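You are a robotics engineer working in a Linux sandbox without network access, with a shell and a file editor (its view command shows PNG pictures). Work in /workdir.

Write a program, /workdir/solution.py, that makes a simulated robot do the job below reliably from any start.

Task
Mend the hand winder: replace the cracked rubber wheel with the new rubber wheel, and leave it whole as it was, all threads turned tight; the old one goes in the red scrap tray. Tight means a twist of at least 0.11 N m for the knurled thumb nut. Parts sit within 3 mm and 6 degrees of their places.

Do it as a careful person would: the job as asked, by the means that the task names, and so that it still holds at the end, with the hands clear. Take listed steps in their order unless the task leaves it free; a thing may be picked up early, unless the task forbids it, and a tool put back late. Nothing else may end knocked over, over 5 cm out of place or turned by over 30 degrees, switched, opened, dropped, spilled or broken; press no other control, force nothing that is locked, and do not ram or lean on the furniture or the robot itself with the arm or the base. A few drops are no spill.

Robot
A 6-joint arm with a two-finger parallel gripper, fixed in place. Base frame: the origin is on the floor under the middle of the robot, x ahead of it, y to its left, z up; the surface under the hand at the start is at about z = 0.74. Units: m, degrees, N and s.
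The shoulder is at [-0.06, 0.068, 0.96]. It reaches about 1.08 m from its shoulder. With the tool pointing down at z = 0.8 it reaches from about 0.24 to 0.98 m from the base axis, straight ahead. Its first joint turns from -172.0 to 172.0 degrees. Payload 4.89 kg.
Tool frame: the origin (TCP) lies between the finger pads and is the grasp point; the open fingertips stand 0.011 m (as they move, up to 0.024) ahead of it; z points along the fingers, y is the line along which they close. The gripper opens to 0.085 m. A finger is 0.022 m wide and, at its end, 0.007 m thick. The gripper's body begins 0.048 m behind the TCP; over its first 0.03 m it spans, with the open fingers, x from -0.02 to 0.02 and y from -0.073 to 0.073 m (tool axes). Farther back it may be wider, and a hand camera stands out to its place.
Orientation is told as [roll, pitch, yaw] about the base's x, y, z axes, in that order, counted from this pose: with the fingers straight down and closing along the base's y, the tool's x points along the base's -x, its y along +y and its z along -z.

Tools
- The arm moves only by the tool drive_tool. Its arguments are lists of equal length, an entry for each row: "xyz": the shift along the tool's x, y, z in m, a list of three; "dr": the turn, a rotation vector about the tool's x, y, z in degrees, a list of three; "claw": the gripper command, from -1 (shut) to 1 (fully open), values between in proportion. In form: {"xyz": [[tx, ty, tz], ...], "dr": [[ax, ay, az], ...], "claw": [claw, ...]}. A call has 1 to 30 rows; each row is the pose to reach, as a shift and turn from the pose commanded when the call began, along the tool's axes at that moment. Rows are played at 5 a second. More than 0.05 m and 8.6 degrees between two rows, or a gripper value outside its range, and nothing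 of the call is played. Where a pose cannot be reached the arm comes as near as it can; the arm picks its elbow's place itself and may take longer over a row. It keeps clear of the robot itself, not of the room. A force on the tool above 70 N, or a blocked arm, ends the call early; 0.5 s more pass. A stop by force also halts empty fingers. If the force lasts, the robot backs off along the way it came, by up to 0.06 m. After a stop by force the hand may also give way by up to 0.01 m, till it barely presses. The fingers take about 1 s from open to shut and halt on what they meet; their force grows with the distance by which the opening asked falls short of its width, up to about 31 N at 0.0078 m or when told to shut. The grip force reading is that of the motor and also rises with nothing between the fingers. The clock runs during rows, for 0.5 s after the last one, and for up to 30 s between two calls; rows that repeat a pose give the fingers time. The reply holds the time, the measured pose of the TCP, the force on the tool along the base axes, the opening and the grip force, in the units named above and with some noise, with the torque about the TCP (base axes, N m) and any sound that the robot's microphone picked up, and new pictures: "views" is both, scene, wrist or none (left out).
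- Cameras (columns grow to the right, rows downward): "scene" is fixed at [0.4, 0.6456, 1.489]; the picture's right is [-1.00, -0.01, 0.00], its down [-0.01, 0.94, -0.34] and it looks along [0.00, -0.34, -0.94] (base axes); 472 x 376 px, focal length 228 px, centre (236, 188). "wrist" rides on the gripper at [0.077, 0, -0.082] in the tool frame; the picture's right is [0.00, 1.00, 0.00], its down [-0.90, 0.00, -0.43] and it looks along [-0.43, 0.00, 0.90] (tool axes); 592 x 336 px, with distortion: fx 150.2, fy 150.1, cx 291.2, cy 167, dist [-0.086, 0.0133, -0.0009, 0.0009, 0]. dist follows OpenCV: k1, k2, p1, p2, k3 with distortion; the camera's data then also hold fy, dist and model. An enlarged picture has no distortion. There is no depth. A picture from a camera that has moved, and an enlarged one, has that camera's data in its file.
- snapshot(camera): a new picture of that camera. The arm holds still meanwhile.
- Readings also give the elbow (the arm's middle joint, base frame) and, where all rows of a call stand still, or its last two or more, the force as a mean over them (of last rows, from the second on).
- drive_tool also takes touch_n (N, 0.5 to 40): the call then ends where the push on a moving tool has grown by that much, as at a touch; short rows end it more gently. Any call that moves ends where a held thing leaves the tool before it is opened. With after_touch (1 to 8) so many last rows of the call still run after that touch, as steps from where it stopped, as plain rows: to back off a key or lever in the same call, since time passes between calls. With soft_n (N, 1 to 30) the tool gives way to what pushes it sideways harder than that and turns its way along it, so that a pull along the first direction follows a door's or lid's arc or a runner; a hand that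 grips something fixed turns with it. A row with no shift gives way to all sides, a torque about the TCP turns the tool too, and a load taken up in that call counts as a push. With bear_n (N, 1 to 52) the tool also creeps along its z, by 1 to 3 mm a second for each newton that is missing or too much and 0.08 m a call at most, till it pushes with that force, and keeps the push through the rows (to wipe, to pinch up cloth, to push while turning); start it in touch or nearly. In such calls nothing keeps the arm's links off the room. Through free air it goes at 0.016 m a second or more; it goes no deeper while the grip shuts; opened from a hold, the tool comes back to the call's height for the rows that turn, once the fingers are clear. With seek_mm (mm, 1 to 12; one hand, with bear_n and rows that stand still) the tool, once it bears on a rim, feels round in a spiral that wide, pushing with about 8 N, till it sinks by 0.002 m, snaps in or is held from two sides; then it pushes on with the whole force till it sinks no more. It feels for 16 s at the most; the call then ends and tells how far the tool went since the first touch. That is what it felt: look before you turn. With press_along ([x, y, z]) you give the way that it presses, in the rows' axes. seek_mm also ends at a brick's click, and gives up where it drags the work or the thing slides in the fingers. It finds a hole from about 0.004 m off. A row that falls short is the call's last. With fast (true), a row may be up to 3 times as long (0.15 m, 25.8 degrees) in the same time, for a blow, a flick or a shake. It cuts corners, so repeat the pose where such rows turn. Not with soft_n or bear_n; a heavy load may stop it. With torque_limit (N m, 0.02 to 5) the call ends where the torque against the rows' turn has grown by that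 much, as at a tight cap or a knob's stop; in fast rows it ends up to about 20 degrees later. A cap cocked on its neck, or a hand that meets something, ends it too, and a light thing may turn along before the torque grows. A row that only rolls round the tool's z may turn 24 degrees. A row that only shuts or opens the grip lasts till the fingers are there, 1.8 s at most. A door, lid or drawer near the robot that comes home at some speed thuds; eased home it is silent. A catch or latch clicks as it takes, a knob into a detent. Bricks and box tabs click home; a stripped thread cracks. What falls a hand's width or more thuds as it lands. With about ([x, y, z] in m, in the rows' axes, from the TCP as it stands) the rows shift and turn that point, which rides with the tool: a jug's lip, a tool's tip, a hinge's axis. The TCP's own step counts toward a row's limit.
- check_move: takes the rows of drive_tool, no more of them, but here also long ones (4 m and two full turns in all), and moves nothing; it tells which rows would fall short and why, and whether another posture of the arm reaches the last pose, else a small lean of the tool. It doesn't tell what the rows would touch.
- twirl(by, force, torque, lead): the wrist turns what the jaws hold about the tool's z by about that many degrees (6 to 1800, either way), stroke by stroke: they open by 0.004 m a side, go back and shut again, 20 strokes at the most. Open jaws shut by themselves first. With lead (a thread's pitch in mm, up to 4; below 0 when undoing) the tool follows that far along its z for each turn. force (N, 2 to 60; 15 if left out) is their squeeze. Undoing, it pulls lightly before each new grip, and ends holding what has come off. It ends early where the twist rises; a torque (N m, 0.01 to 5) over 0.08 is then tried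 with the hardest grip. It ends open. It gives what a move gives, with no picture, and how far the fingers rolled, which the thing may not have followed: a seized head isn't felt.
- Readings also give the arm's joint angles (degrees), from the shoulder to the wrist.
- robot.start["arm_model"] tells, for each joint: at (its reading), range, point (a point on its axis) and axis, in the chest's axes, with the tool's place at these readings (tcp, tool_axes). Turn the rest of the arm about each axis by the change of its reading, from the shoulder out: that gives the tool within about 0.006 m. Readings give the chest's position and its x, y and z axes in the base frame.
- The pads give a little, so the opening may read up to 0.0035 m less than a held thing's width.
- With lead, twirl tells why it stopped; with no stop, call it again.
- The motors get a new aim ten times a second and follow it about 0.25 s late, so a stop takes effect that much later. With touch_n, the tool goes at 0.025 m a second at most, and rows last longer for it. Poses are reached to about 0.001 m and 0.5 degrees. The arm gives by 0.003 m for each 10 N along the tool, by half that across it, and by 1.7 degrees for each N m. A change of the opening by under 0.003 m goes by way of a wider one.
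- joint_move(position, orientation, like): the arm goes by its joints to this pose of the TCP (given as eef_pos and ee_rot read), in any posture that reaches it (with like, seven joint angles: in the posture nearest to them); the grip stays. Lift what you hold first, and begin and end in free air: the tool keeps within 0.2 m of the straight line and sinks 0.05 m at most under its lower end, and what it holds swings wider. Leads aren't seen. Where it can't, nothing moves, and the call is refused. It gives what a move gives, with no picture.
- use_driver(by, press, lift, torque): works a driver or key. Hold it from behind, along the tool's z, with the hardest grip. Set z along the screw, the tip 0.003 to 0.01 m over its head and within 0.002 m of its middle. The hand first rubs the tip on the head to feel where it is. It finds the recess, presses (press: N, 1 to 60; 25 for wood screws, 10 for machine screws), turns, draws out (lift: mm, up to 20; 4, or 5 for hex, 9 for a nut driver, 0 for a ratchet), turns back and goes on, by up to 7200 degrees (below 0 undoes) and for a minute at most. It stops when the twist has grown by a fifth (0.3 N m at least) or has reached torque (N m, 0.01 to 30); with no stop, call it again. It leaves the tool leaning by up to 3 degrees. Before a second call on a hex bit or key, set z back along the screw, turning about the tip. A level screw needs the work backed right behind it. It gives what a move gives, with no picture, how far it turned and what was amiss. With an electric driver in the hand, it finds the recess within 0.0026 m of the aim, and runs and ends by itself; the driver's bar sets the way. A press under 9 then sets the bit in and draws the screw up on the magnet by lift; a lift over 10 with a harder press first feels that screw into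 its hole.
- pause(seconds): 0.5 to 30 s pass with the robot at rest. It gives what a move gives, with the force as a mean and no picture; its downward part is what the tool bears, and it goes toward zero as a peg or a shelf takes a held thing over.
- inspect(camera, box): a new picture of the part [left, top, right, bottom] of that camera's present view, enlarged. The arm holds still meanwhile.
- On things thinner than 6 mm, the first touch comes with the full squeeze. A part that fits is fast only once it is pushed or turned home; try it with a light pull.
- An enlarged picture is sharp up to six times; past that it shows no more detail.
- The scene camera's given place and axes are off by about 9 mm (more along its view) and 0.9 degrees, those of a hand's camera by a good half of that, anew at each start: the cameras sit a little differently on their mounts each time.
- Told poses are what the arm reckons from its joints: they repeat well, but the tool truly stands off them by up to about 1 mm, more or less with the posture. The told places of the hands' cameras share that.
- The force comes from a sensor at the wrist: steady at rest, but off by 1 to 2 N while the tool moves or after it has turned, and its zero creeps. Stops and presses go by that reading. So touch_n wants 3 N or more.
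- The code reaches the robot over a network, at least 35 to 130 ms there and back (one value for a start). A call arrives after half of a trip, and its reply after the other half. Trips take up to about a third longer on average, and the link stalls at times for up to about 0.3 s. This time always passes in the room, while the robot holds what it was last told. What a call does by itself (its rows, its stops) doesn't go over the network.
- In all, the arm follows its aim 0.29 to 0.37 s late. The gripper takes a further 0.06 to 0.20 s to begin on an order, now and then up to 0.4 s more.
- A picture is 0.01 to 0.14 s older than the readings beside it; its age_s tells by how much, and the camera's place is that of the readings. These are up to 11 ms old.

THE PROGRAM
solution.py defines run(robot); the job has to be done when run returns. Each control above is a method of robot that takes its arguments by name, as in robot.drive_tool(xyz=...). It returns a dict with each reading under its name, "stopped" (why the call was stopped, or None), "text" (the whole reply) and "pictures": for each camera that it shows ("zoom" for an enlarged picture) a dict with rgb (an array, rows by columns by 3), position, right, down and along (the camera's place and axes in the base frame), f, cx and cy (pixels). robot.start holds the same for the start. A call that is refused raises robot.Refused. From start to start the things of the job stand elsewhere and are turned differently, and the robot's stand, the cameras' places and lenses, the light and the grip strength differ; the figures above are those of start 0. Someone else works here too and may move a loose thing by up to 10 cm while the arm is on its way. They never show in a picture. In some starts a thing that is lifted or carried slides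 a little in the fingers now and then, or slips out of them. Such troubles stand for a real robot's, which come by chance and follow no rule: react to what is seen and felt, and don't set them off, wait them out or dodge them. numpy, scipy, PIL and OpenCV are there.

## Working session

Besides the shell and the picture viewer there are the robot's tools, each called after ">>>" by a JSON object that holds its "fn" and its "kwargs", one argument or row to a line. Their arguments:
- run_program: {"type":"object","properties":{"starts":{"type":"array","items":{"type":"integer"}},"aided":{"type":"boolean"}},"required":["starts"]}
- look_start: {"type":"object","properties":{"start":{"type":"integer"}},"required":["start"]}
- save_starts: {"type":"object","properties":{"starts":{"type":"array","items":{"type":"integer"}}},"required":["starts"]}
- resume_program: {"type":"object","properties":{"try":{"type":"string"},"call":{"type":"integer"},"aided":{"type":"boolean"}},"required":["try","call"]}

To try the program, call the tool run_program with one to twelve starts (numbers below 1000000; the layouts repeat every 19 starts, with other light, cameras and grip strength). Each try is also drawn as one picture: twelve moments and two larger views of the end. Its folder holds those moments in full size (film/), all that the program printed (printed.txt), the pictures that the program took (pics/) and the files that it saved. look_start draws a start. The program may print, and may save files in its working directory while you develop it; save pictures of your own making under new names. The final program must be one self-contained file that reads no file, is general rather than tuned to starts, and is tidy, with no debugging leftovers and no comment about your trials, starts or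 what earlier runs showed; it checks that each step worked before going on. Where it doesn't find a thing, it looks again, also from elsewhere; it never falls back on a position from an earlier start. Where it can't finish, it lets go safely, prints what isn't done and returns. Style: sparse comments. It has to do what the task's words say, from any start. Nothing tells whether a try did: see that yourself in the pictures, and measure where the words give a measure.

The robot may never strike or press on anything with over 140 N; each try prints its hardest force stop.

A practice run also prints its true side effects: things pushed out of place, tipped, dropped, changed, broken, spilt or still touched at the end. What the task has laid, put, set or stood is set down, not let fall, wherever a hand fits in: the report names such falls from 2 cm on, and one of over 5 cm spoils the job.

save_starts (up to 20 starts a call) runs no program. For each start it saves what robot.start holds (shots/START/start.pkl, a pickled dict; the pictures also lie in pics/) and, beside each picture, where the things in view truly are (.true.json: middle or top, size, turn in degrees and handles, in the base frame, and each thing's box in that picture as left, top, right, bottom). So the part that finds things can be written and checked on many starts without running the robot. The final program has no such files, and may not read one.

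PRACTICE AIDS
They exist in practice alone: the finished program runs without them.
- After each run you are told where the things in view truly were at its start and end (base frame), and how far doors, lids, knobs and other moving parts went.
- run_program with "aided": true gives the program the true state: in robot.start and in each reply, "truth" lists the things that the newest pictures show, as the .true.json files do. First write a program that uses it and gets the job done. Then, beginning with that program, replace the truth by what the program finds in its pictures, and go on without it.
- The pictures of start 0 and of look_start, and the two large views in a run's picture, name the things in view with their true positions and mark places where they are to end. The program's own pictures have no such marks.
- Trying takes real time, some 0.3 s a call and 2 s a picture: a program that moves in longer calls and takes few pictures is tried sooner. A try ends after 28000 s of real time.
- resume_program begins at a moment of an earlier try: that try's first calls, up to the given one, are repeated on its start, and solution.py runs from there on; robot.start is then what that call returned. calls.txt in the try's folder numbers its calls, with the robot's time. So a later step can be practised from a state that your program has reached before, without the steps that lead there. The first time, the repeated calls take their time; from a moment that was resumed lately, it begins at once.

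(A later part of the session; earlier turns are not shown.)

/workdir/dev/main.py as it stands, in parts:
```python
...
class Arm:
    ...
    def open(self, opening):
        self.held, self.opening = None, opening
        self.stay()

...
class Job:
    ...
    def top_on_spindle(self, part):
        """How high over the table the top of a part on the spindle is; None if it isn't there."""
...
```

View /workdir/runs/012_start50/film.png

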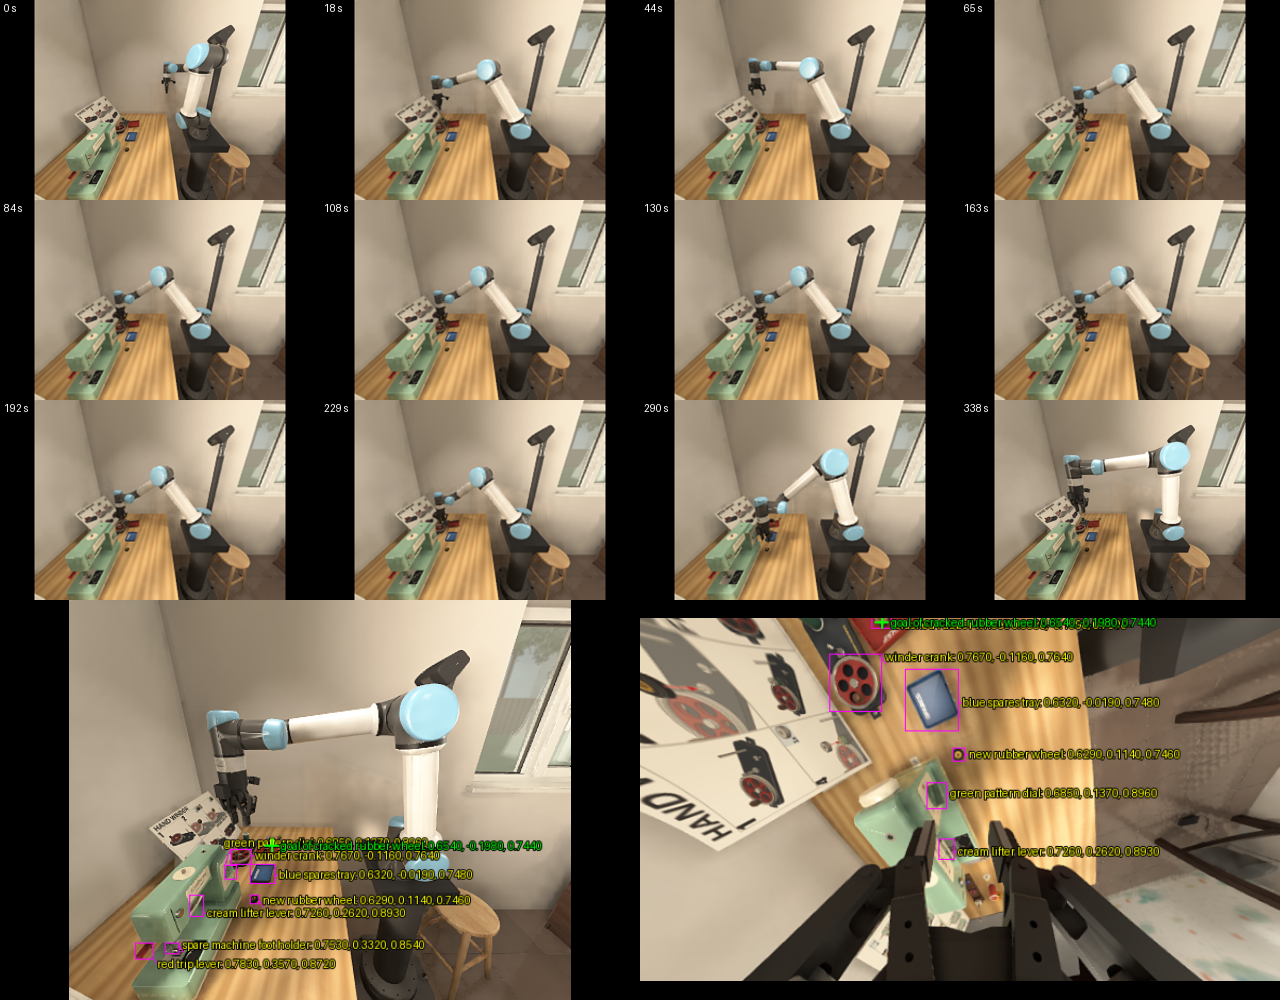

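```bash
cd /workdir && cat > dev/sm.py <<'E'
import sys,re,glob,numpy as np
for d in sorted(glob.glob(f'/workdir/runs/{sys.argv[1]}_start*'),key=lambda d:int(d.split('start')[1])):
    L=open(d+'/log.txt').read().split('\n'); s=int(d.split('start')[1])
    tw=[l.split('-> ')[1] for l in L if l.startswith('= snug')]
    ns=sum(l.startswith('> search') for l in L); nt=sum(l.startswith('> find_scrap') for l in L)
    pos=None;w=0;last={};ev=[];rel={};n=0;tilt={}
    for l in L:
        m=re.match(r'\s+#(\d+) t\d+ n\d+ (\[.*?\]) (\[.*?\]) F (\[.*?\]) Tz \S+ w (\S+)',l)
        if m: n=int(m[1]);pos=np.array(eval(m[2]));w=float(m[5])
        m=re.match(r'\s+truth (.*?) (\[.*\]) tilt (\S+)',l)
        if m and pos is not None and 'trip' not in m[1]:
            k=m[1][:4];p=np.array(eval(m[2])); inh=np.linalg.norm(p-pos+[0,0,.019])<.012 and w<.032
            if m[3]!='None' and float(m[3])>3: tilt[k]=max(tilt.get(k,0),float(m[3]))
            if inh:
                r=p-pos
                if k in rel and n-rel[k][1]<4 and np.linalg.norm(r-rel[k][0])>.0025: ev.append(f'slide {k}#{n}{np.round((r-rel[k][0])*1e3).tolist()}')
                rel[k]=r,n
            elif k in last and np.linalg.norm((p-last[k])[:2])>.005 and np.linalg.norm((p-pos)[:2])>.006: ev.append(f'moved {k}#{n}{np.round((p-last[k])*1e3).tolist()}')
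            last[k]=p
    sc={}
    for a,b in zip(L,L[1:]):
        m=re.match(r'= detect\(view\d+, (\w+).*-> \(([-\d.e]+)',a)
        if m and (b.startswith('= look_at') and 'False' not in b or b.startswith('= top_on')): sc[m[1][:3]]=min(sc.get(m[1][:3],1),round(float(m[2]),2))
    tops=[l.split('-> ')[1] for l in L if l.startswith('= top_on_spindle(thumb')]
    print(s,f'L{s%19}','search',ns,nt,'twist',tw[-4:],'top',tops[-1:],'minscore',list(sc.values()),'tilt',tilt,ev)
E
python dev/sm.py 011; python dev/sm.py 012; grep "^go" runs/010_start8/printed.txt | cut -c1-130 | head -8
```

```text
1 L1 search 1 0 twist ['0.155'] top ['0.05673'] minscore [0.7, 0.86, 0.56, 0.77] tilt {} ['slide knur#120[0.0, 3.0, 1.0]', 'slide knur#122[0.0, -3.0, -1.0]', 'slide knur#125[-0.0, 3.0, 1.0]', 'slide knur#127[0.0, -3.0, -1.0]', 'slide knur#132[0.0, -3.0, 1.0]', 'slide knur#135[-0.0, 4.0, -2.0]', 'slide knur#137[-0.0, -4.0, 0.0]', 'slide knur#150[-1.0, 3.0, 0.0]', 'slide knur#236[-0.0, -3.0, -0.0]']
4 L4 search 1 0 twist [] top ['0.05532'] minscore [0.91] tilt {} ['slide knur#108[-4.0, 0.0, 0.0]', 'slide knur#110[4.0, -0.0, -0.0]', 'slide knur#113[-3.0, 0.0, 0.0]', 'slide knur#115[2.0, -0.0, -0.0]', 'slide knur#128[-3.0, 0.0, 0.0]', 'slide knur#130[4.0, 0.0, -1.0]', 'slide knur#138[-3.0, 1.0, 0.0]', 'slide knur#140[4.0, -0.0, -0.0]', 'slide knur#153[-3.0, 0.0, 0.0]', 'slide knur#155[3.0, -0.0, -1.0]', 'slide knur#158[-3.0, 0.0, 1.0]', 'slide knur#160[3.0, -0.0, -1.0]', 'slide knur#163[-3.0, 0.0, 0.0]', 'slide knur#165[3.0, -1.0, -1.0]', 'slide knur#168[-3.0, 0.0, 0.0]', 'slide knur#170[3.0, 0.0, -1.0]', 'slide knur#173[-2.0, 0.0, -0.0]', 'slide knur#175[2.0, -1.0, -0.0]', 'slide knur#178[-3.0, 0.0, 1.0]', 'slide knur#180[3.0, 0.0, -1.0]', 'slide knur#183[-3.0, 0.0, 0.0]', 'slide knur#185[3.0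, -0.0, 0.0]', 'slide knur#188[-3.0, 0.0, -1.0]', 'slide knur#190[3.0, -0.0, -1.0]']
8 L8 search 1 0 twist ['0.005', '0.165'] top ['0.05611'] minscore [0.72, 0.87, 0.66, 0.79] tilt {'knur': 5.0} ['slide knur#108[-4.0, 0.0, 0.0]', 'slide knur#110[5.0, 0.0, -1.0]', 'slide knur#113[-5.0, -0.0, 0.0]', 'slide knur#115[4.0, -0.0, -1.0]', 'slide knur#118[-4.0, 1.0, 0.0]', 'slide knur#120[4.0, -0.0, -1.0]', 'slide knur#123[-4.0, 0.0, 0.0]', 'slide knur#125[4.0, -0.0, -1.0]', 'slide knur#133[-5.0, 0.0, 0.0]', 'slide knur#135[5.0, 0.0, -0.0]', 'slide knur#138[-5.0, -1.0, -1.0]', 'slide knur#140[5.0, 1.0, 0.0]', 'slide knur#227[4.0, 0.0, -1.0]']
17 L17 search 1 0 twist ['0.035', '0.015', '0.0925', '0.165'] top ['0.0565'] minscore [0.68, 0.87, 0.6, 0.76] tilt {} []
38 L0 search 1 0 twist ['0.0975', '0.105', '0.1275', '0.1925'] top ['0.05644'] minscore [0.7, 0.89, 0.62, 0.79] tilt {} []
40 L2 search 1 0 twist ['0.215'] top ['0.05669'] minscore [0.73, 0.88, 0.65, 0.8] tilt {} []
41 L3 search 1 0 twist [] top [] minscore [] tilt {} []
43 L5 search 1 0 twist ['0.0075', '0.235'] top ['0.05623'] minscore [0.74, 0.87, 0.59, 0.76] tilt {} []
44 L6 search 1 0 twist ['0.065', '0.1975'] top ['0.05631'] minscore [0.76, 0.87, 0.61, 0.75] tilt {'new ': 9.0} []
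45 L7 search 1 0 twist ['0.1225', '0.1525'] top ['0.05663'] minscore [0.73, 0.88, 0.67, 0.79] tilt {} []
47 L9 search 1 0 twist ['0.0175', '0.1625'] top ['0.05669'] minscore [0.69, 0.87, 0.59, 0.78] tilt {} []
48 L10 search 1 0 twist ['0.1675'] top ['0.05634'] minscore [0.74, 0.87, 0.61, 0.78] tilt {} []
49 L11 search 1 0 twist ['0.0275', '0.0725', '0.1525'] top ['0.05623'] minscore [0.75, 0.88, 0.68, 0.8] tilt {} []
50 L12 search 1 0 twist [] top ['0.0559'] minscore [0.89, 0.82, 0.71, 0.97] tilt {} []
51 L13 search 0 0 twist [] top [] minscore [] tilt {} []
53 L15 search 0 0 twist [] top [] minscore [] tilt {} []
```

```bash
cd /workdir && for s in 38 45 49; do echo == $s; sed -n '/> snug/,$p' runs/012_start$s/log.txt | python -c "
import sys,re
o=''
for l in sys.stdin:
    m=re.match(r'\s+#(\d+) t\d+ n(\d+) (\[.*?\]) (\[.*?\]) F (\[.*?\]) Tz (\S+) w (\S+)',l)
    if m: o+=(' | %.0f w%.1f:'%(eval(m[4])[2],float(m[7])*1e3) if m[2]!='1' else '')+' %d'%round(float(m[6])*100)
    elif 'snug' in l: o+='\n'+l.strip()
print(o)"; done; cat runs/010_start8/printed.txt | cut -c1-130 | head -5; sed -n '/^def run/,$p' runs/010_start8/solution.py
```

```text
== 38

> snug() | 114 w34.8: 0 0 -2 -1 | 114 w25.9: -5 -3 | 111 w25.9: 12 10 9 | 108 w25.9: 15 14 13 | 105 w25.9: 15 14 9 | 102 w25.9: 17 17 16 | 99 w25.9: 16 13 13 | 96 w26.3: 19 16 11 | 93 w26.3: 16 11 15 | 90 w26.3: 14 13 11 | 87 w26.3: 10 5 4 | 84 w25.9: 9 6 4 | 81 w25.9: 17 17 18 11 12 6 6 | 81 w35.2: -5 -5 -4 -6 -5
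= snug() -> 0.1375 | 81 w35.2: -5 | 178 w35.2: -1 | 178 w26.3: -2 -2 | 177 w25.9: -19
> snug() | 177 w34.8: -1 0 0 1 | 178 w25.9: 1 2 | 175 w25.9: 19 16 14 | 172 w25.9: 18 16 14 | 169 w25.9: 25 20 23 14 19 12 13 | 168 w35.2: 1 2 2 1 1
= snug() -> 0.13 | 168 w35.2: 0 | 178 w35.2: 2 | 178 w26.3: 1 2 | 177 w25.9: -20
> snug() | 177 w34.8: -1 -1 -1 -1 | 177 w25.9: 0 -1 | 175 w25.9: 19 19 18 11 14 9 10 | 175 w35.2: 1 1 2 1 1
= snug() -> 0.0975 | 175 w35.2: 1 | 177 w35.2: -1 | 178 w35.2: 1 | 178 w25.9: -1 0 | 177 w25.9: -19
> snug() | 178 w34.8: 0 0 0 0 | 178 w25.9: 3 2 | 175 w25.9: 23 21 17 12 12 11 11 | 175 w35.2: 2 1 2 1 0
= snug() -> 0.105 | 175 w35.2: 0 | 178 w35.2: 1 | 178 w25.9: 1 1 | 176 w25.9: -18
> snug() | 177 w34.8: 1 1 1 2 | 177 w25.9: 4 4 | 174 w25.9: 21 19 18 | 172 w25.9: 22 16 14 | 169 w25.9: 26 26 22 14 14 13 13 | 168 w35.2: 2 1 0 1 1
= snug() -> 0.1275 | 168 w35.2: 1 | 178 w35.2: 0 | 178 w26.3: -1 -1 | 177 w25.9: -18
> snug() | 178 w34.8: 0 1 1 1 | 178 w25.9: 3 1 | 175 w25.9: 18 17 16 | 172 w25.9: 21 15 15 | 169 w25.9: 26 22 24 25 25 17 20 | 168 w35.2: 2 2 2 3 3
= snug() -> 0.1925 | 169 w35.2: 0 | 170 w35.2: 1
== 45

> snug() | 119 w34.7: 1 1 0 1 | 119 w26.0: -1 0 | 116 w26.0: 10 10 9 | 113 w26.0: 12 10 10 | 110 w26.0: 15 14 11 | 108 w26.0: 17 14 12 | 105 w26.0: 18 17 13 | 102 w26.0: 22 20 18 17 15 12 13 | 102 w34.7: 3 2 3 2 1
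= snug() -> 0.1225 | 102 w34.7: 2 | 177 w35.2: -1 | 177 w26.0: -1 -1 | 176 w26.0: -19
> snug() | 177 w34.7: 1 1 1 1 | 177 w26.0: 3 3 | 174 w26.0: 20 16 14 | 171 w26.0: 20 18 15 | 168 w26.0: 23 22 20 16 19 15 14 | 168 w35.2: 0 1 1 0 1
= snug() -> 0.1525 | 168 w35.2: 1 | 169 w35.2: 0
== 49

> snug() | 50 w34.7: 6 5 4 3 | 50 w25.9: 4 4 | 47 w25.9: 5 4 5 | 44 w25.9: 6 5 4 | 41 w25.9: 10 9 8 | 38 w25.9: 7 6 7 6 7 7 7 | 38 w35.2: 5 4 4 4 4
= snug() -> 0.0275 | 38 w35.2: 5 | 178 w35.2: -2 | 178 w26.4: 0 -1 | 90 w26.4: -6
> snug() | 91 w35.2: 0 -1 0 0 | 91 w26.4: -1 0 | 88 w26.4: 12 9 4 | 85 w25.9: 10 9 7 | 82 w25.9: 11 12 9 | 79 w25.9: 13 9 9 | 76 w25.9: 16 14 12 | 73 w25.9: 18 18 12 | 70 w25.9: 19 19 17 12 11 7 8 | 70 w34.7: 0 2 3 2 2
= snug() -> 0.0725 | 70 w34.7: 1 | 178 w34.7: -3 | 178 w25.9: -3 -4 | 178 w25.9: -7
> snug() | 178 w35.2: 0 2 2 1 | 178 w25.9: 1 2 | 176 w25.9: 22 18 15 | 173 w25.9: 30 26 22 19 21 18 14 | 172 w35.2: 3 3 3 3 2
= snug() -> 0.1525 | 173 w35.2: 2 | 173 w35.2: 2
a {'stopped': None, 'would fall short': "row 1 (row 1: the arm would meet the robot's body; short by 0.338 m and 54.0 degrees; ano
ok {'stopped': None, 'every row is in reach': ''}
1.08 45 None
1.08 135 None
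0.95 45 None
def run(robot):
    a = Arm(robot)
    def chk(tag, poses):
        o = robot.check_move(xyz=[(a.R.T@(np.array(p)-a.p)).tolist() for p,R in poses], dr=[Rot.from_matrix(a.R.T@R).as_rotvec(degrees=True).tolist() for p,R in poses], claw=[1.]*len(poses))
        print(tag, {k:v for k,v in o.items() if k not in('pictures','text','truth')})
    chk('a', [([-.016,.507,1.08], rot(90))])
    chk('ok', [([.5,.4,1.08], rot(90))])
    for z in (1.08,.95,.85,.77):
        for yaw in (45,135):
            lim=None
            for r in np.arange(.44,.24,-.02):
                P=[([.06+.5*.707,.5*.707,z], rot(yaw)),([.06+r*.707,r*.707,z], rot(yaw))]
                o = robot.check_move(xyz=[(a.R.T@(np.array(p)-a.p)).tolist() for p,R in P], dr=[Rot.from_matrix(a.R.T@R).as_rotvec(degrees=True).tolist() for p,R in P], claw=[1.]*2)
                if 'short' in o['text'] : lim=(round(r,2),o['text'][:110]); break
            print(z,yaw,lim)
    sc=robot.start['pictures']['scene']
    for i,yaw in enumerate([-25,65]):
        a.go([.45,.47,1.17], rot(yaw), claw=cl(.04), say=False)
        u,v=proj(sc,a.p+[0,0,.06])[0]
        a.go([.45,.47,1.05], say=False)
        u,v=proj(sc,a.p+[0,0,.12])[0]
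        a.snap(f'h{i}','scene',[u-75,max(0,v-75),u+75,v+75])
    a.go([.3,.62,1.06], rot(90), say=False)
    a.go([.284-.12,.667+.14,1.07], rot(170), say=False); a.snap('back')
    a.go([.284-.1,.667-.1,1.07], rot(170), say=False)
    a.go([.284-.1,.667-.1,.9], rot(170,-40), say=False); a.snap('mach')
```

```bash
cd /workdir && ls dev runs && sed -n 1,480p dev/main.py
```

```text
dev:
base.py
build.sh
data.py
ed.py
layouts.py
lg.sh
main.py
sm.py
t1.py
t2.py
t3.py
t4.py
tail.py
tile.py
vis.py

runs:
002_start1
003_start4
004_start4
006_start4
007_start4
008_start4
009_start0
009_start1
009_start10
009_start12
009_start15
009_start17
009_start18
009_start2
009_start3
009_start5
009_start6
009_start8
010_start8
011_start1
011_start17
011_start4
011_start8
012_start38
012_start40
012_start41
012_start43
012_start44
012_start45
012_start47
012_start48
012_start49
012_start50
012_start51
012_start53
"""Mends the hand winder: nut, bobbin and cracked wheel come off, new wheel, bobbin and nut go on."""
from collections import namedtuple

import cv2
import numpy as np
from scipy import ndimage
from scipy.optimize import least_squares
from scipy.signal import fftconvolve
from scipy.spatial import cKDTree
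from scipy.spatial.transform import Rotation

UP = np.array([0.0, 0.0, 1.0])
FLAT = np.eye(3)
HAND_DOWN = np.diag([-1.0, 1.0, -1.0])
FULL_OPENING = 0.085
FINGERTIP = 0.024
ROUGH_TABLE = 0.74

# Heights over the table.
CRANK_TOP = 0.028
SPINDLE_TIP = 0.052
CARRY = 0.112
OVERVIEW = 0.34

CRANK_TO_SPINDLE = 0.065
PITCH = 0.001
TIGHT = 0.15
SURE = 0.55


class Unfinished(Exception):
    """The job cannot go on."""


class Retry(Exception):
    """A step went wrong in a way that another attempt can mend."""


def wrap(degrees):
    return (degrees + 180) % 360 - 180


def spin(vector):
    return Rotation.from_rotvec(vector, degrees=True).as_matrix()


def spin_of(matrix):
    return Rotation.from_matrix(matrix).as_rotvec(degrees=True)


def bearing(vector):
    return np.degrees(np.arctan2(vector[1], vector[0]))


def apart(a, b):
    return np.linalg.norm((np.asarray(a) - b)[..., :2], axis=-1)


def level(point, z):
    return np.array([point[0], point[1], z])


def ramp(value, zero, one):
    return np.clip((value - zero) / (one - zero), 0, 1)


def lattice(half, res):
    n = int(round(half / res))
    y, x = np.mgrid[-n:n + 1, -n:n + 1] * res
    return np.stack([x, y, 0 * x], -1)


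class View:
    """A picture with its camera's place and lens."""

    def __init__(self, picture, tool=FLAT, error=np.zeros(6)):
        self.picture, self.tool = picture, tool
        self.origin = picture["position"] + tool @ error[:3]
        self.axes = spin(tool @ error[3:]) @ np.array([picture[k] for k in ("right", "down", "along")]).T
        self.size = np.array(picture["rgb"].shape[1::-1])

    def corrected(self, error):
        return View(self.picture, self.tool, error)

    def project(self, points):
        lens = self.picture
        local = (points - self.origin) @ self.axes
        depth = np.maximum(local[..., 2], 1e-4)
        x, y = local[..., 0] / depth, local[..., 1] / depth
        if lens.get("dist") is not None:
            k1, k2, p1, p2, k3 = lens["dist"]
            r = x * x + y * y
            gain = 1 + r * (k1 + r * (k2 + r * k3))
            x, y = (x * gain + 2 * p1 * x * y + p2 * (r + 2 * x * x),
                    y * gain + 2 * p2 * x * y + p1 * (r + 2 * y * y))
        pixels = np.stack([lens["cx"] + lens["f"] * x, lens["cy"] + lens.get("fy", lens["f"]) * y], -1)
        return np.clip(pixels, -1e4, 1e4)

    def shows(self, pixels):
        return ((pixels > 1) & (pixels < self.size - 1)).all(-1)

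    def sample(self, points):
        pixels = self.project(points)
        rgb = cv2.remap(np.float32(self.picture["rgb"]), np.float32(pixels - 0.5), None,
                        cv2.INTER_LINEAR, borderMode=cv2.BORDER_REPLICATE)
        return rgb, self.shows(pixels)

    def slide(self, point, z):
        """Where the line of sight through a point has the height z."""
        ray = point - self.origin
        return self.origin + ray * (z - self.origin[2]) / ray[2]


class Plan:
    """A view redrawn to scale on a plane, where round faces show as true circles."""

    def __init__(self, view, centre, half, res, axes=FLAT):
        self.points = lattice(half, res) @ axes.T + centre
        self.res = res
        rgb, self.seen = view.sample(self.points)
        blur = max(0.7, 0.0004 / res)
        self.log = np.log(cv2.GaussianBlur(rgb, (0, 0), blur) + 12)
        self.red, self.yellow = np.moveaxis(-np.diff(self.log), -1, 0)
        self.warm = self.red + self.yellow
        slope = blur * (cv2.Sobel(self.log, -1, 1, 0) + 1j * cv2.Sobel(self.log, -1, 0, 1))
        energy = (abs(slope) ** 2).sum(-1)
        self.busy = energy / (energy + 0.15)
        self.grain = (slope ** 2).sum(-1) / (energy + 0.15) * self.seen

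    def ring(self, field, inner, outer, fold=0):
        """The mean of a field, or its fold-times repeating part, on a ring round each point."""
        x, y, _ = np.moveaxis(lattice(outer + self.res, self.res), -1, 0)
        r = np.hypot(x, y)
        kernel = np.clip(np.minimum(r - inner, outer - r) / self.res + 0.5, 0, 1)
        kernel /= kernel.sum()
        if fold:
            kernel = kernel * np.exp(-1j * fold * np.arctan2(y, x))
        return fftconvolve(field, kernel, "same")

    def edge(self, radius):
        """How fully a circle round each point follows an edge, from 0 to 1."""
        return np.maximum(self.ring(self.grain, radius - self.res / 2, radius + self.res / 2, 2).real, 0)

    def best(self, score):
        score = np.where(self.seen, score, 0)
        j, i = np.unravel_index(score.argmax(), score.shape)
        near = np.s_[max(j - 5, 0):j + 6, max(i - 5, 0):i + 6]
        weight = np.maximum(score[near] - 0.8 * score[j, i], 0)[..., None] + 1e-9
        return score[j, i], (self.points[near] * weight).sum((0, 1)) / weight.sum()


def redness(plan):
    return ramp(plan.red - np.maximum(plan.yellow, 0), 0.1, 0.3) * plan.seen


def blueness(plan):
    return ramp(plan.warm, -0.15, -0.3) * plan.seen


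def woodness(plan):
    likely = plan.seen & (plan.red > 0.08) & (plan.yellow > 0.2) & (plan.red < 1.3 * plan.yellow)
    if not likely.any():
        return likely
    hue = (plan.red + 1j * plan.yellow) / (np.median(plan.red[likely]) + 1j * np.median(plan.yellow[likely]))
    return plan.seen & (hue.real > 0.68) & (abs(hue.imag) < 0.22)


def crank_score(plan):
    red = np.exp(plan.log[..., 0]) * ramp(plan.red - np.maximum(plan.yellow, 0), 0, 0.6)
    holes = abs(plan.ring(red, 0.020, 0.033, 5)) / (plan.ring(red, 0.020, 0.033) + 2)
    disc = plan.ring(redness(plan), 0.010, 0.042) - plan.ring(redness(plan), 0.046, 0.052)
    return ramp(holes, 0.1, 0.6) * ramp(disc, 0, 0.35) * np.sqrt(plan.edge(0.0435))


def nut_score(plan):
    plain = ramp(plan.ring(plan.busy, 0.0058, 0.0102), 0.6, 0.2)
    grey = ramp(abs(plan.ring(plan.warm, 0.005, 0.011) - 0.15), 0.55, 0.3)
    return np.sqrt(plan.edge(0.0130) * plan.edge(0.0035)) * plain * grey


def bobbin_score(plan):
    spread = np.sqrt(abs(plan.ring(plan.red ** 2, 0.007, 0.010) - plan.ring(plan.red, 0.007, 0.010) ** 2))
    windows = abs(plan.ring(plan.red, 0.007, 0.010, 6)) / (spread + 0.02)
    return 1.5 * windows * plan.edge(0.0125) ** 0.25


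def hub_score(plan):
    return plan.edge(0.0089) * ramp(plan.edge(0.0034), -0.2, 0.5)


def new_wheel_score(plan):
    step = plan.ring(plan.log[..., 0], 0.0045, 0.008) - plan.ring(plan.log[..., 0], 0.0102, 0.0132)
    black = ramp(abs(plan.ring(plan.warm, 0.0105, 0.0132) - 0.1), 0.42, 0.25)
    return hub_score(plan) * ramp(step, 0.2, 0.5) * black


def old_wheel_score(plan):
    brown = ramp(plan.ring(plan.warm, 0.0105, 0.0132), 0.25, 0.42)
    return hub_score(plan) * brown * ramp(bobbin_score(plan), 0.6, 0.4)


# seat: its top over the table when in place; hold: the TCP over its top when gripped.
Part = namedtuple("Part", "name width height seat hold score")
NUT = Part("thumb nut", 0.026, 0.015, 0.056, 0.012, nut_score)
BOBBIN = Part("bobbin", 0.025, 0.0117, 0.0408, 0.0135, bobbin_score)
OLD_WHEEL = Part("cracked wheel", 0.030, 0.012, 0.029, 0.0135, old_wheel_score)
NEW_WHEEL = Part("new wheel", 0.030, 0.012, 0.029, 0.0135, new_wheel_score)

Tray = namedtuple("Tray", "length width height colour")
SCRAP = Tray(0.110, 0.090, 0.024, redness)
SPARES = Tray(0.100, 0.085, 0.016, blueness)
TRAY_FLOOR = 0.004


def detect(view, part, near, half=0.03, res=0.0003, axes=FLAT):
    plan = Plan(view, near, half, res, axes)
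    return plan.best(part.score(plan))


def fit_tray(view, tray, near):
    plan = Plan(view, near + UP * tray.height / 2, 0.4, 0.003)
    evidence = tray.colour(plan) - woodness(plan)
    offsets = lattice(tray.length * 0.7, plan.res)
    fits = []
    for yaw in range(0, 180, 4):
        inset = ([tray.length / 2, tray.width / 2] - abs(offsets @ spin(UP * yaw))[..., :2]).min(-1)
        kernel = np.clip(inset / plan.res + 0.5, 0, 1)
        score = fftconvolve(evidence, kernel / kernel.sum(), "same")
        fits.append((score.max(), yaw, plan.points.reshape(-1, 3)[score.argmax()]))
    score, yaw, centre = max(fits)
    return score, level(centre, near[2]), yaw


class Arm:
    """Moves the hand in base coordinates and keeps track of the commanded pose."""

    def __init__(self, robot):
        self.robot, self.reading = robot, robot.start
        self.base = np.add(robot.start["chest position"], robot.start["arm_model"]["point"][0])
        self.aim = self.position, self.axes
        self.opening = FULL_OPENING
        self.held = None

    @property
    def position(self):
        return np.array(self.reading["eef_pos"])

    @property
    def axes(self):
        return Rotation.from_euler("xyz", self.reading["ee_rot"], degrees=True).as_matrix() @ HAND_DOWN

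    @property
    def yaw(self):
        """The hand's yaw, counted on past 180 degrees as the wrist joint does."""
        joints = self.reading["joint angles"]
        rough = joints[0] - joints[-1]
        return rough + wrap(self.reading["ee_rot"][2] - rough)

    def play(self, shifts, turns, **options):
        """Plays rows in the tool's axes; false if they were cut short."""
        self.reading = self.robot.drive_tool(
            xyz=np.array(shifts, float).tolist(), dr=np.array(turns, float).tolist(),
            claw=[2 * self.opening / FULL_OPENING - 1] * len(shifts), **options)
        stop = self.reading["stopped"] or ""
        done = not stop and not any(key.startswith("out of reach") for key in self.reading)
        if done and "bear_n" not in options:
            self.aim = self.aim[0] + self.aim[1] @ shifts[-1], self.aim[1] @ spin(turns[-1])
        else:
            self.aim = self.position, self.axes
        if self.held and ("left the tool" in stop or self.reading["width"] < self.held.width - 0.005):
            part, self.held = self.held, None
            raise Retry(f"the {part.name} left the fingers")
        return done

    def stay(self, rows=2, **options):
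        return self.play(np.zeros((rows, 3)), np.zeros((rows, 3)), **options)

    def move(self, goal, yaw=None, step=0.025, **options):
        """Goes straight to a pose; false if something stopped it."""
        start, first = self.aim[0], self.yaw
        swing = 0 if yaw is None else yaw - first
        count = int(max(np.linalg.norm(goal - start) / step, abs(swing) / 7.5)) + 1
        for shares in np.array_split(np.r_[np.arange(1, count + 1) / count, 1], count // 22 + 1):
            origin, axes = self.aim
            shifts = [(start + s * (goal - start) - origin) @ axes for s in shares]
            turns = [spin_of(axes.T @ spin(UP * (first + s * swing)) @ HAND_DOWN) for s in shares]
            if not self.play(shifts, turns, **options):
                return False
        # Rows are relative, so the reckoned aim is drawn toward the reading to keep it from drifting.
        origin, axes = self.aim
        self.aim = (origin + self.position) / 2, axes @ spin(spin_of(axes.T @ self.axes) / 2)
        return True

    def go(self, goal, yaw=None, **options):
        if not self.move(goal, yaw, **options):
            raise Retry("the hand was stopped on its way")

    def roll(self, yaw, goal=None, step=20, **options):
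        """Turns the hand on the spot, then shifts it to a goal close by."""
        swing = self.yaw - yaw
        legs = int(abs(swing) // 178) + 1
        angles = np.linspace(0, swing / legs, int(abs(swing) / legs / step) + 2)[1:]
        for _ in range(legs):
            shift = 0 * UP if goal is None else (goal - self.aim[0]) @ self.aim[1]
            if not self.play([0 * UP] * len(angles) + [shift] * 2,
                             np.outer([*angles, angles[-1], angles[-1]], UP), **options):
                return False
        return True

    def open(self, opening):
        self.held, self.opening = None, opening
        self.stay()

    def grip(self, part):
        self.open(part.width - 0.009)
        self.stay(1)
        if abs(self.reading["width"] - part.width) > 0.0035:
            raise Retry(f"the fingers missed the {part.name}")
        self.held = part

    def twist(self, readings):
        values = []
        for _ in range(readings):
            self.stay(1)
            values.append(self.reading["ft_torque"][2])
        return np.mean(values)


class Eyes:
    """Takes pictures, corrected for how the wrist camera really sits on its mount."""

    def __init__(self, robot, arm):
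        self.robot, self.arm = robot, arm
        self.error = np.zeros(6)
        self.first = robot.start["pictures"]
        self.mount = (self.first["wrist"]["position"] - arm.position) @ View(self.first["wrist"]).axes
        self.slant = arm.axes.T @ View(self.first["wrist"]).axes

    def view(self, picture, camera):
        if camera != "wrist":
            return View(picture)
        # Placing the camera by the hand's own reading keeps sight and motion in one frame.
        position = self.arm.position + View(picture).axes @ self.mount
        return View(dict(picture, position=position), self.arm.axes, self.error)

    def expected(self, camera):
        """The camera as it stands now, without taking a picture."""
        picture = dict(self.first[camera])
        if camera == "wrist":
            picture.update(zip(("right", "down", "along"), (self.arm.axes @ self.slant).T))
        return self.view(picture, camera)

    def wide(self, camera="wrist"):
        return self.view(self.robot.snapshot(camera=camera)["pictures"][camera], camera)

    def zoom(self, centre, half, camera="wrist"):
        view = self.expected(camera)
        pixels = view.project(centre + lattice(half, half).reshape(-1, 3))
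        low = np.clip(pixels.min(0), 0, view.size - 24)
        high = np.clip(pixels.max(0), low + 24, view.size)
        reply = self.robot.inspect(camera=camera, box=[int(v) for v in (*low, *high)])
        return self.view(reply["pictures"]["zoom"], camera)

    def calibrate(self, sightings, height, doubt):
        """Fits the mount error and the place of one point seen from several poses."""
        pixels = [view.project(point) for view, point in sightings]

        def misfit(x):
            terms = [x[:3] / 0.005, x[3:6] / 0.6, [(x[8] - height) / doubt]]
            for (view, point), pixel in zip(sightings, pixels):
                terms.append((view.corrected(x[:6]).project(x[6:]) - pixel) / view.picture["f"] / 0.0012)
            return np.concatenate(terms)

        x = least_squares(misfit, np.r_[self.error, sightings[-1][1]], x_scale="jac").x
        self.error = x[:6]
        return x[6:]


class Bench:
    """What stands where on the table, and how much room that leaves the hand."""

    HALF, RES = 0.6, 0.004
    # The hand seen from above: discs (ahead, sideways, radius) for body, knuckles and camera.
    OUTLINE = np.array([[0, 0, 0.045], [0.04, 0, 0.022], [0, 0.045, 0.02], [0, -0.045, 0.02], [-0.09, 0, 0.025]])

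    def __init__(self, spindle, heading):
        self.spindle, self.heading, self.table = spindle, heading, spindle[2]
        self.points = lattice(self.HALF, self.RES) + spindle
        self.bare = np.zeros(self.points.shape[:2], bool)
        self.low = self.bare.copy()
        self.room = np.zeros(self.bare.shape)
        self.trays, self.loose = {}, {}

    def winder_height(self, points):
        local = (points - self.spindle) @ spin(UP * self.heading)
        along, across = abs(local[..., 0] + 0.014), abs(local[..., 1])
        height = np.maximum(0.012 * ((along < 0.104) & (across < 0.046)), 0.004 * ((along < 0.125) & (across < 0.011)))
        for u, v, radius, top in ((-CRANK_TO_SPINDLE, 0, 0.05, CRANK_TOP), (-0.099, 0, 0.009, 0.066),
                                  (0, 0, 0.015, NUT.seat), (0.066, 0.014, 0.015, 0.07), (0.063, -0.025, 0.01, 0.03)):
            height = np.maximum(height, top * (apart(local, [u, v, 0]) < radius))
        return height

    def height(self, points, without=None):
        """How high the known low things stand over the table at these points."""
        height = self.winder_height(points)
        for tray, (centre, yaw) in self.trays.items():
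            inset = ([tray.length / 2, tray.width / 2] - abs((points - centre) @ spin(UP * yaw))[..., :2]).min(-1)
            height = np.maximum(height, np.where(inset > 0.004, TRAY_FLOOR, tray.height) * (inset > 0))
        for part, top in self.loose.items():
            if part is not without:
                height = np.maximum(height, (top[2] - self.table) * (apart(points, top) < part.width / 2))
        return height

    def note(self, view):
        """Adds a wide view to the map; returns the trays that it shows."""
        shown = []
        for tray in (SCRAP, SPARES):
            score, centre, yaw = fit_tray(view, tray, level(view.origin, self.table))
            if score > SURE:
                self.trays[tray] = centre, yaw
                shown.append(tray)
        self.bare |= ndimage.binary_opening(woodness(Plan(view, self.spindle, self.HALF, self.RES)), iterations=2)
        self.low |= self.bare | ndimage.binary_dilation(self.height(self.points) > 0, iterations=4)
        tall = ndimage.binary_opening(~self.low, np.ones((11, 11)))
        self.room = (ndimage.distance_transform_edt(~tall) - ndimage.distance_transform_edt(tall)) * self.RES
        return shown

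    def crowding(self, points, yaws):
        """How far the hand, at carrying height or lower, intrudes on the margin round tall things."""
        offsets = (self.OUTLINE[:, 0] + 1j * self.OUTLINE[:, 1]) * np.exp(1j * np.radians(yaws))[..., None]
        cells = (((points - self.points[0, 0]) @ [1, 1j, 0])[..., None] + offsets) / self.RES
        room = ndimage.map_coordinates(self.room, [cells.imag, cells.real], order=1, mode="nearest")
        return (np.maximum(self.OUTLINE[:, 2] + 0.035 - room, 0) ** 2).sum(-1) / 0.035 ** 2

    def turning_point(self, start, first, goal, last):
        """The place between two poses at which to turn the hand, so that it passes tall things widely."""
        vias = np.vstack([goal, start, (lattice(0.2, 0.025) + (start + goal) / 2).reshape(-1, 3)])
        shares = np.linspace(0, 1, 20)[:, None]
        cost = self.crowding(vias, first + shares * (last - first)).mean(0) * abs(last - first) / 200
        for end, yaw in ((start, first), (goal, last)):
            cost += apart(vias, end) * (1 + 4 * self.crowding(end + shares[..., None] * (vias - end), yaw).mean(0))
        cost[2:] += 0.02
        return vias[cost.argmin()]

    def finger_room(self, part, top, yaws, opening):
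        """The gap between the open fingers and the low things round a part, for each yaw."""
        offsets = lattice(0.07, 0.0015).reshape(-1, 3)
        over = self.height(top + offsets, part) - (top[2] + part.hold - FINGERTIP - self.table)
        near = (over > -0.001) & (apart(offsets, 0) > part.width / 2)
        local = (offsets[near] @ [1, 1j, 0]) * np.exp(-1j * np.radians(yaws))[:, None]
        reach = opening / 2 + np.interp(over[near], [0.018, 0.03, 0.045, 0.08], [0.008, 0.016, 0.033, 0.045])
        return np.maximum(abs(local.real) - 0.011, abs(local.imag) - reach).min(1, initial=1)

    def parking_place(self, near):
        taken = ~ndimage.binary_closing(self.bare) | (self.height(self.points) > 0)
        free = ndimage.distance_transform_edt(~taken) * self.RES
        merit = 8 * np.minimum(free, 0.05) + 4 * np.minimum(self.room, 0.14) - apart(self.points, near)
        best = np.unravel_index(merit.argmax(), merit.shape)
        if free[best] < 0.03:
            raise Unfinished("no free place on the table")
        return self.points[best]


class Job:
    def __init__(self, robot):
        self.arm = Arm(robot)
        self.eyes = Eyes(robot, self.arm)
        self.table = ROUGH_TABLE
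        self.bench = self.spindle = self.facing = None
        self.mounted = [OLD_WHEEL, BOBBIN, NUT]

    # Getting about

    def rise(self, height=CARRY):
        if self.arm.position[2] < self.table + height - 0.003:
            self.arm.go(level(self.arm.aim[0], self.table + height), step=0.012 if height == CARRY else 0.03)

    def fly(self, goal, yaw):
        """Moves above everything, on a way that keeps its distance from the robot's own body."""
        arm = self.arm
```

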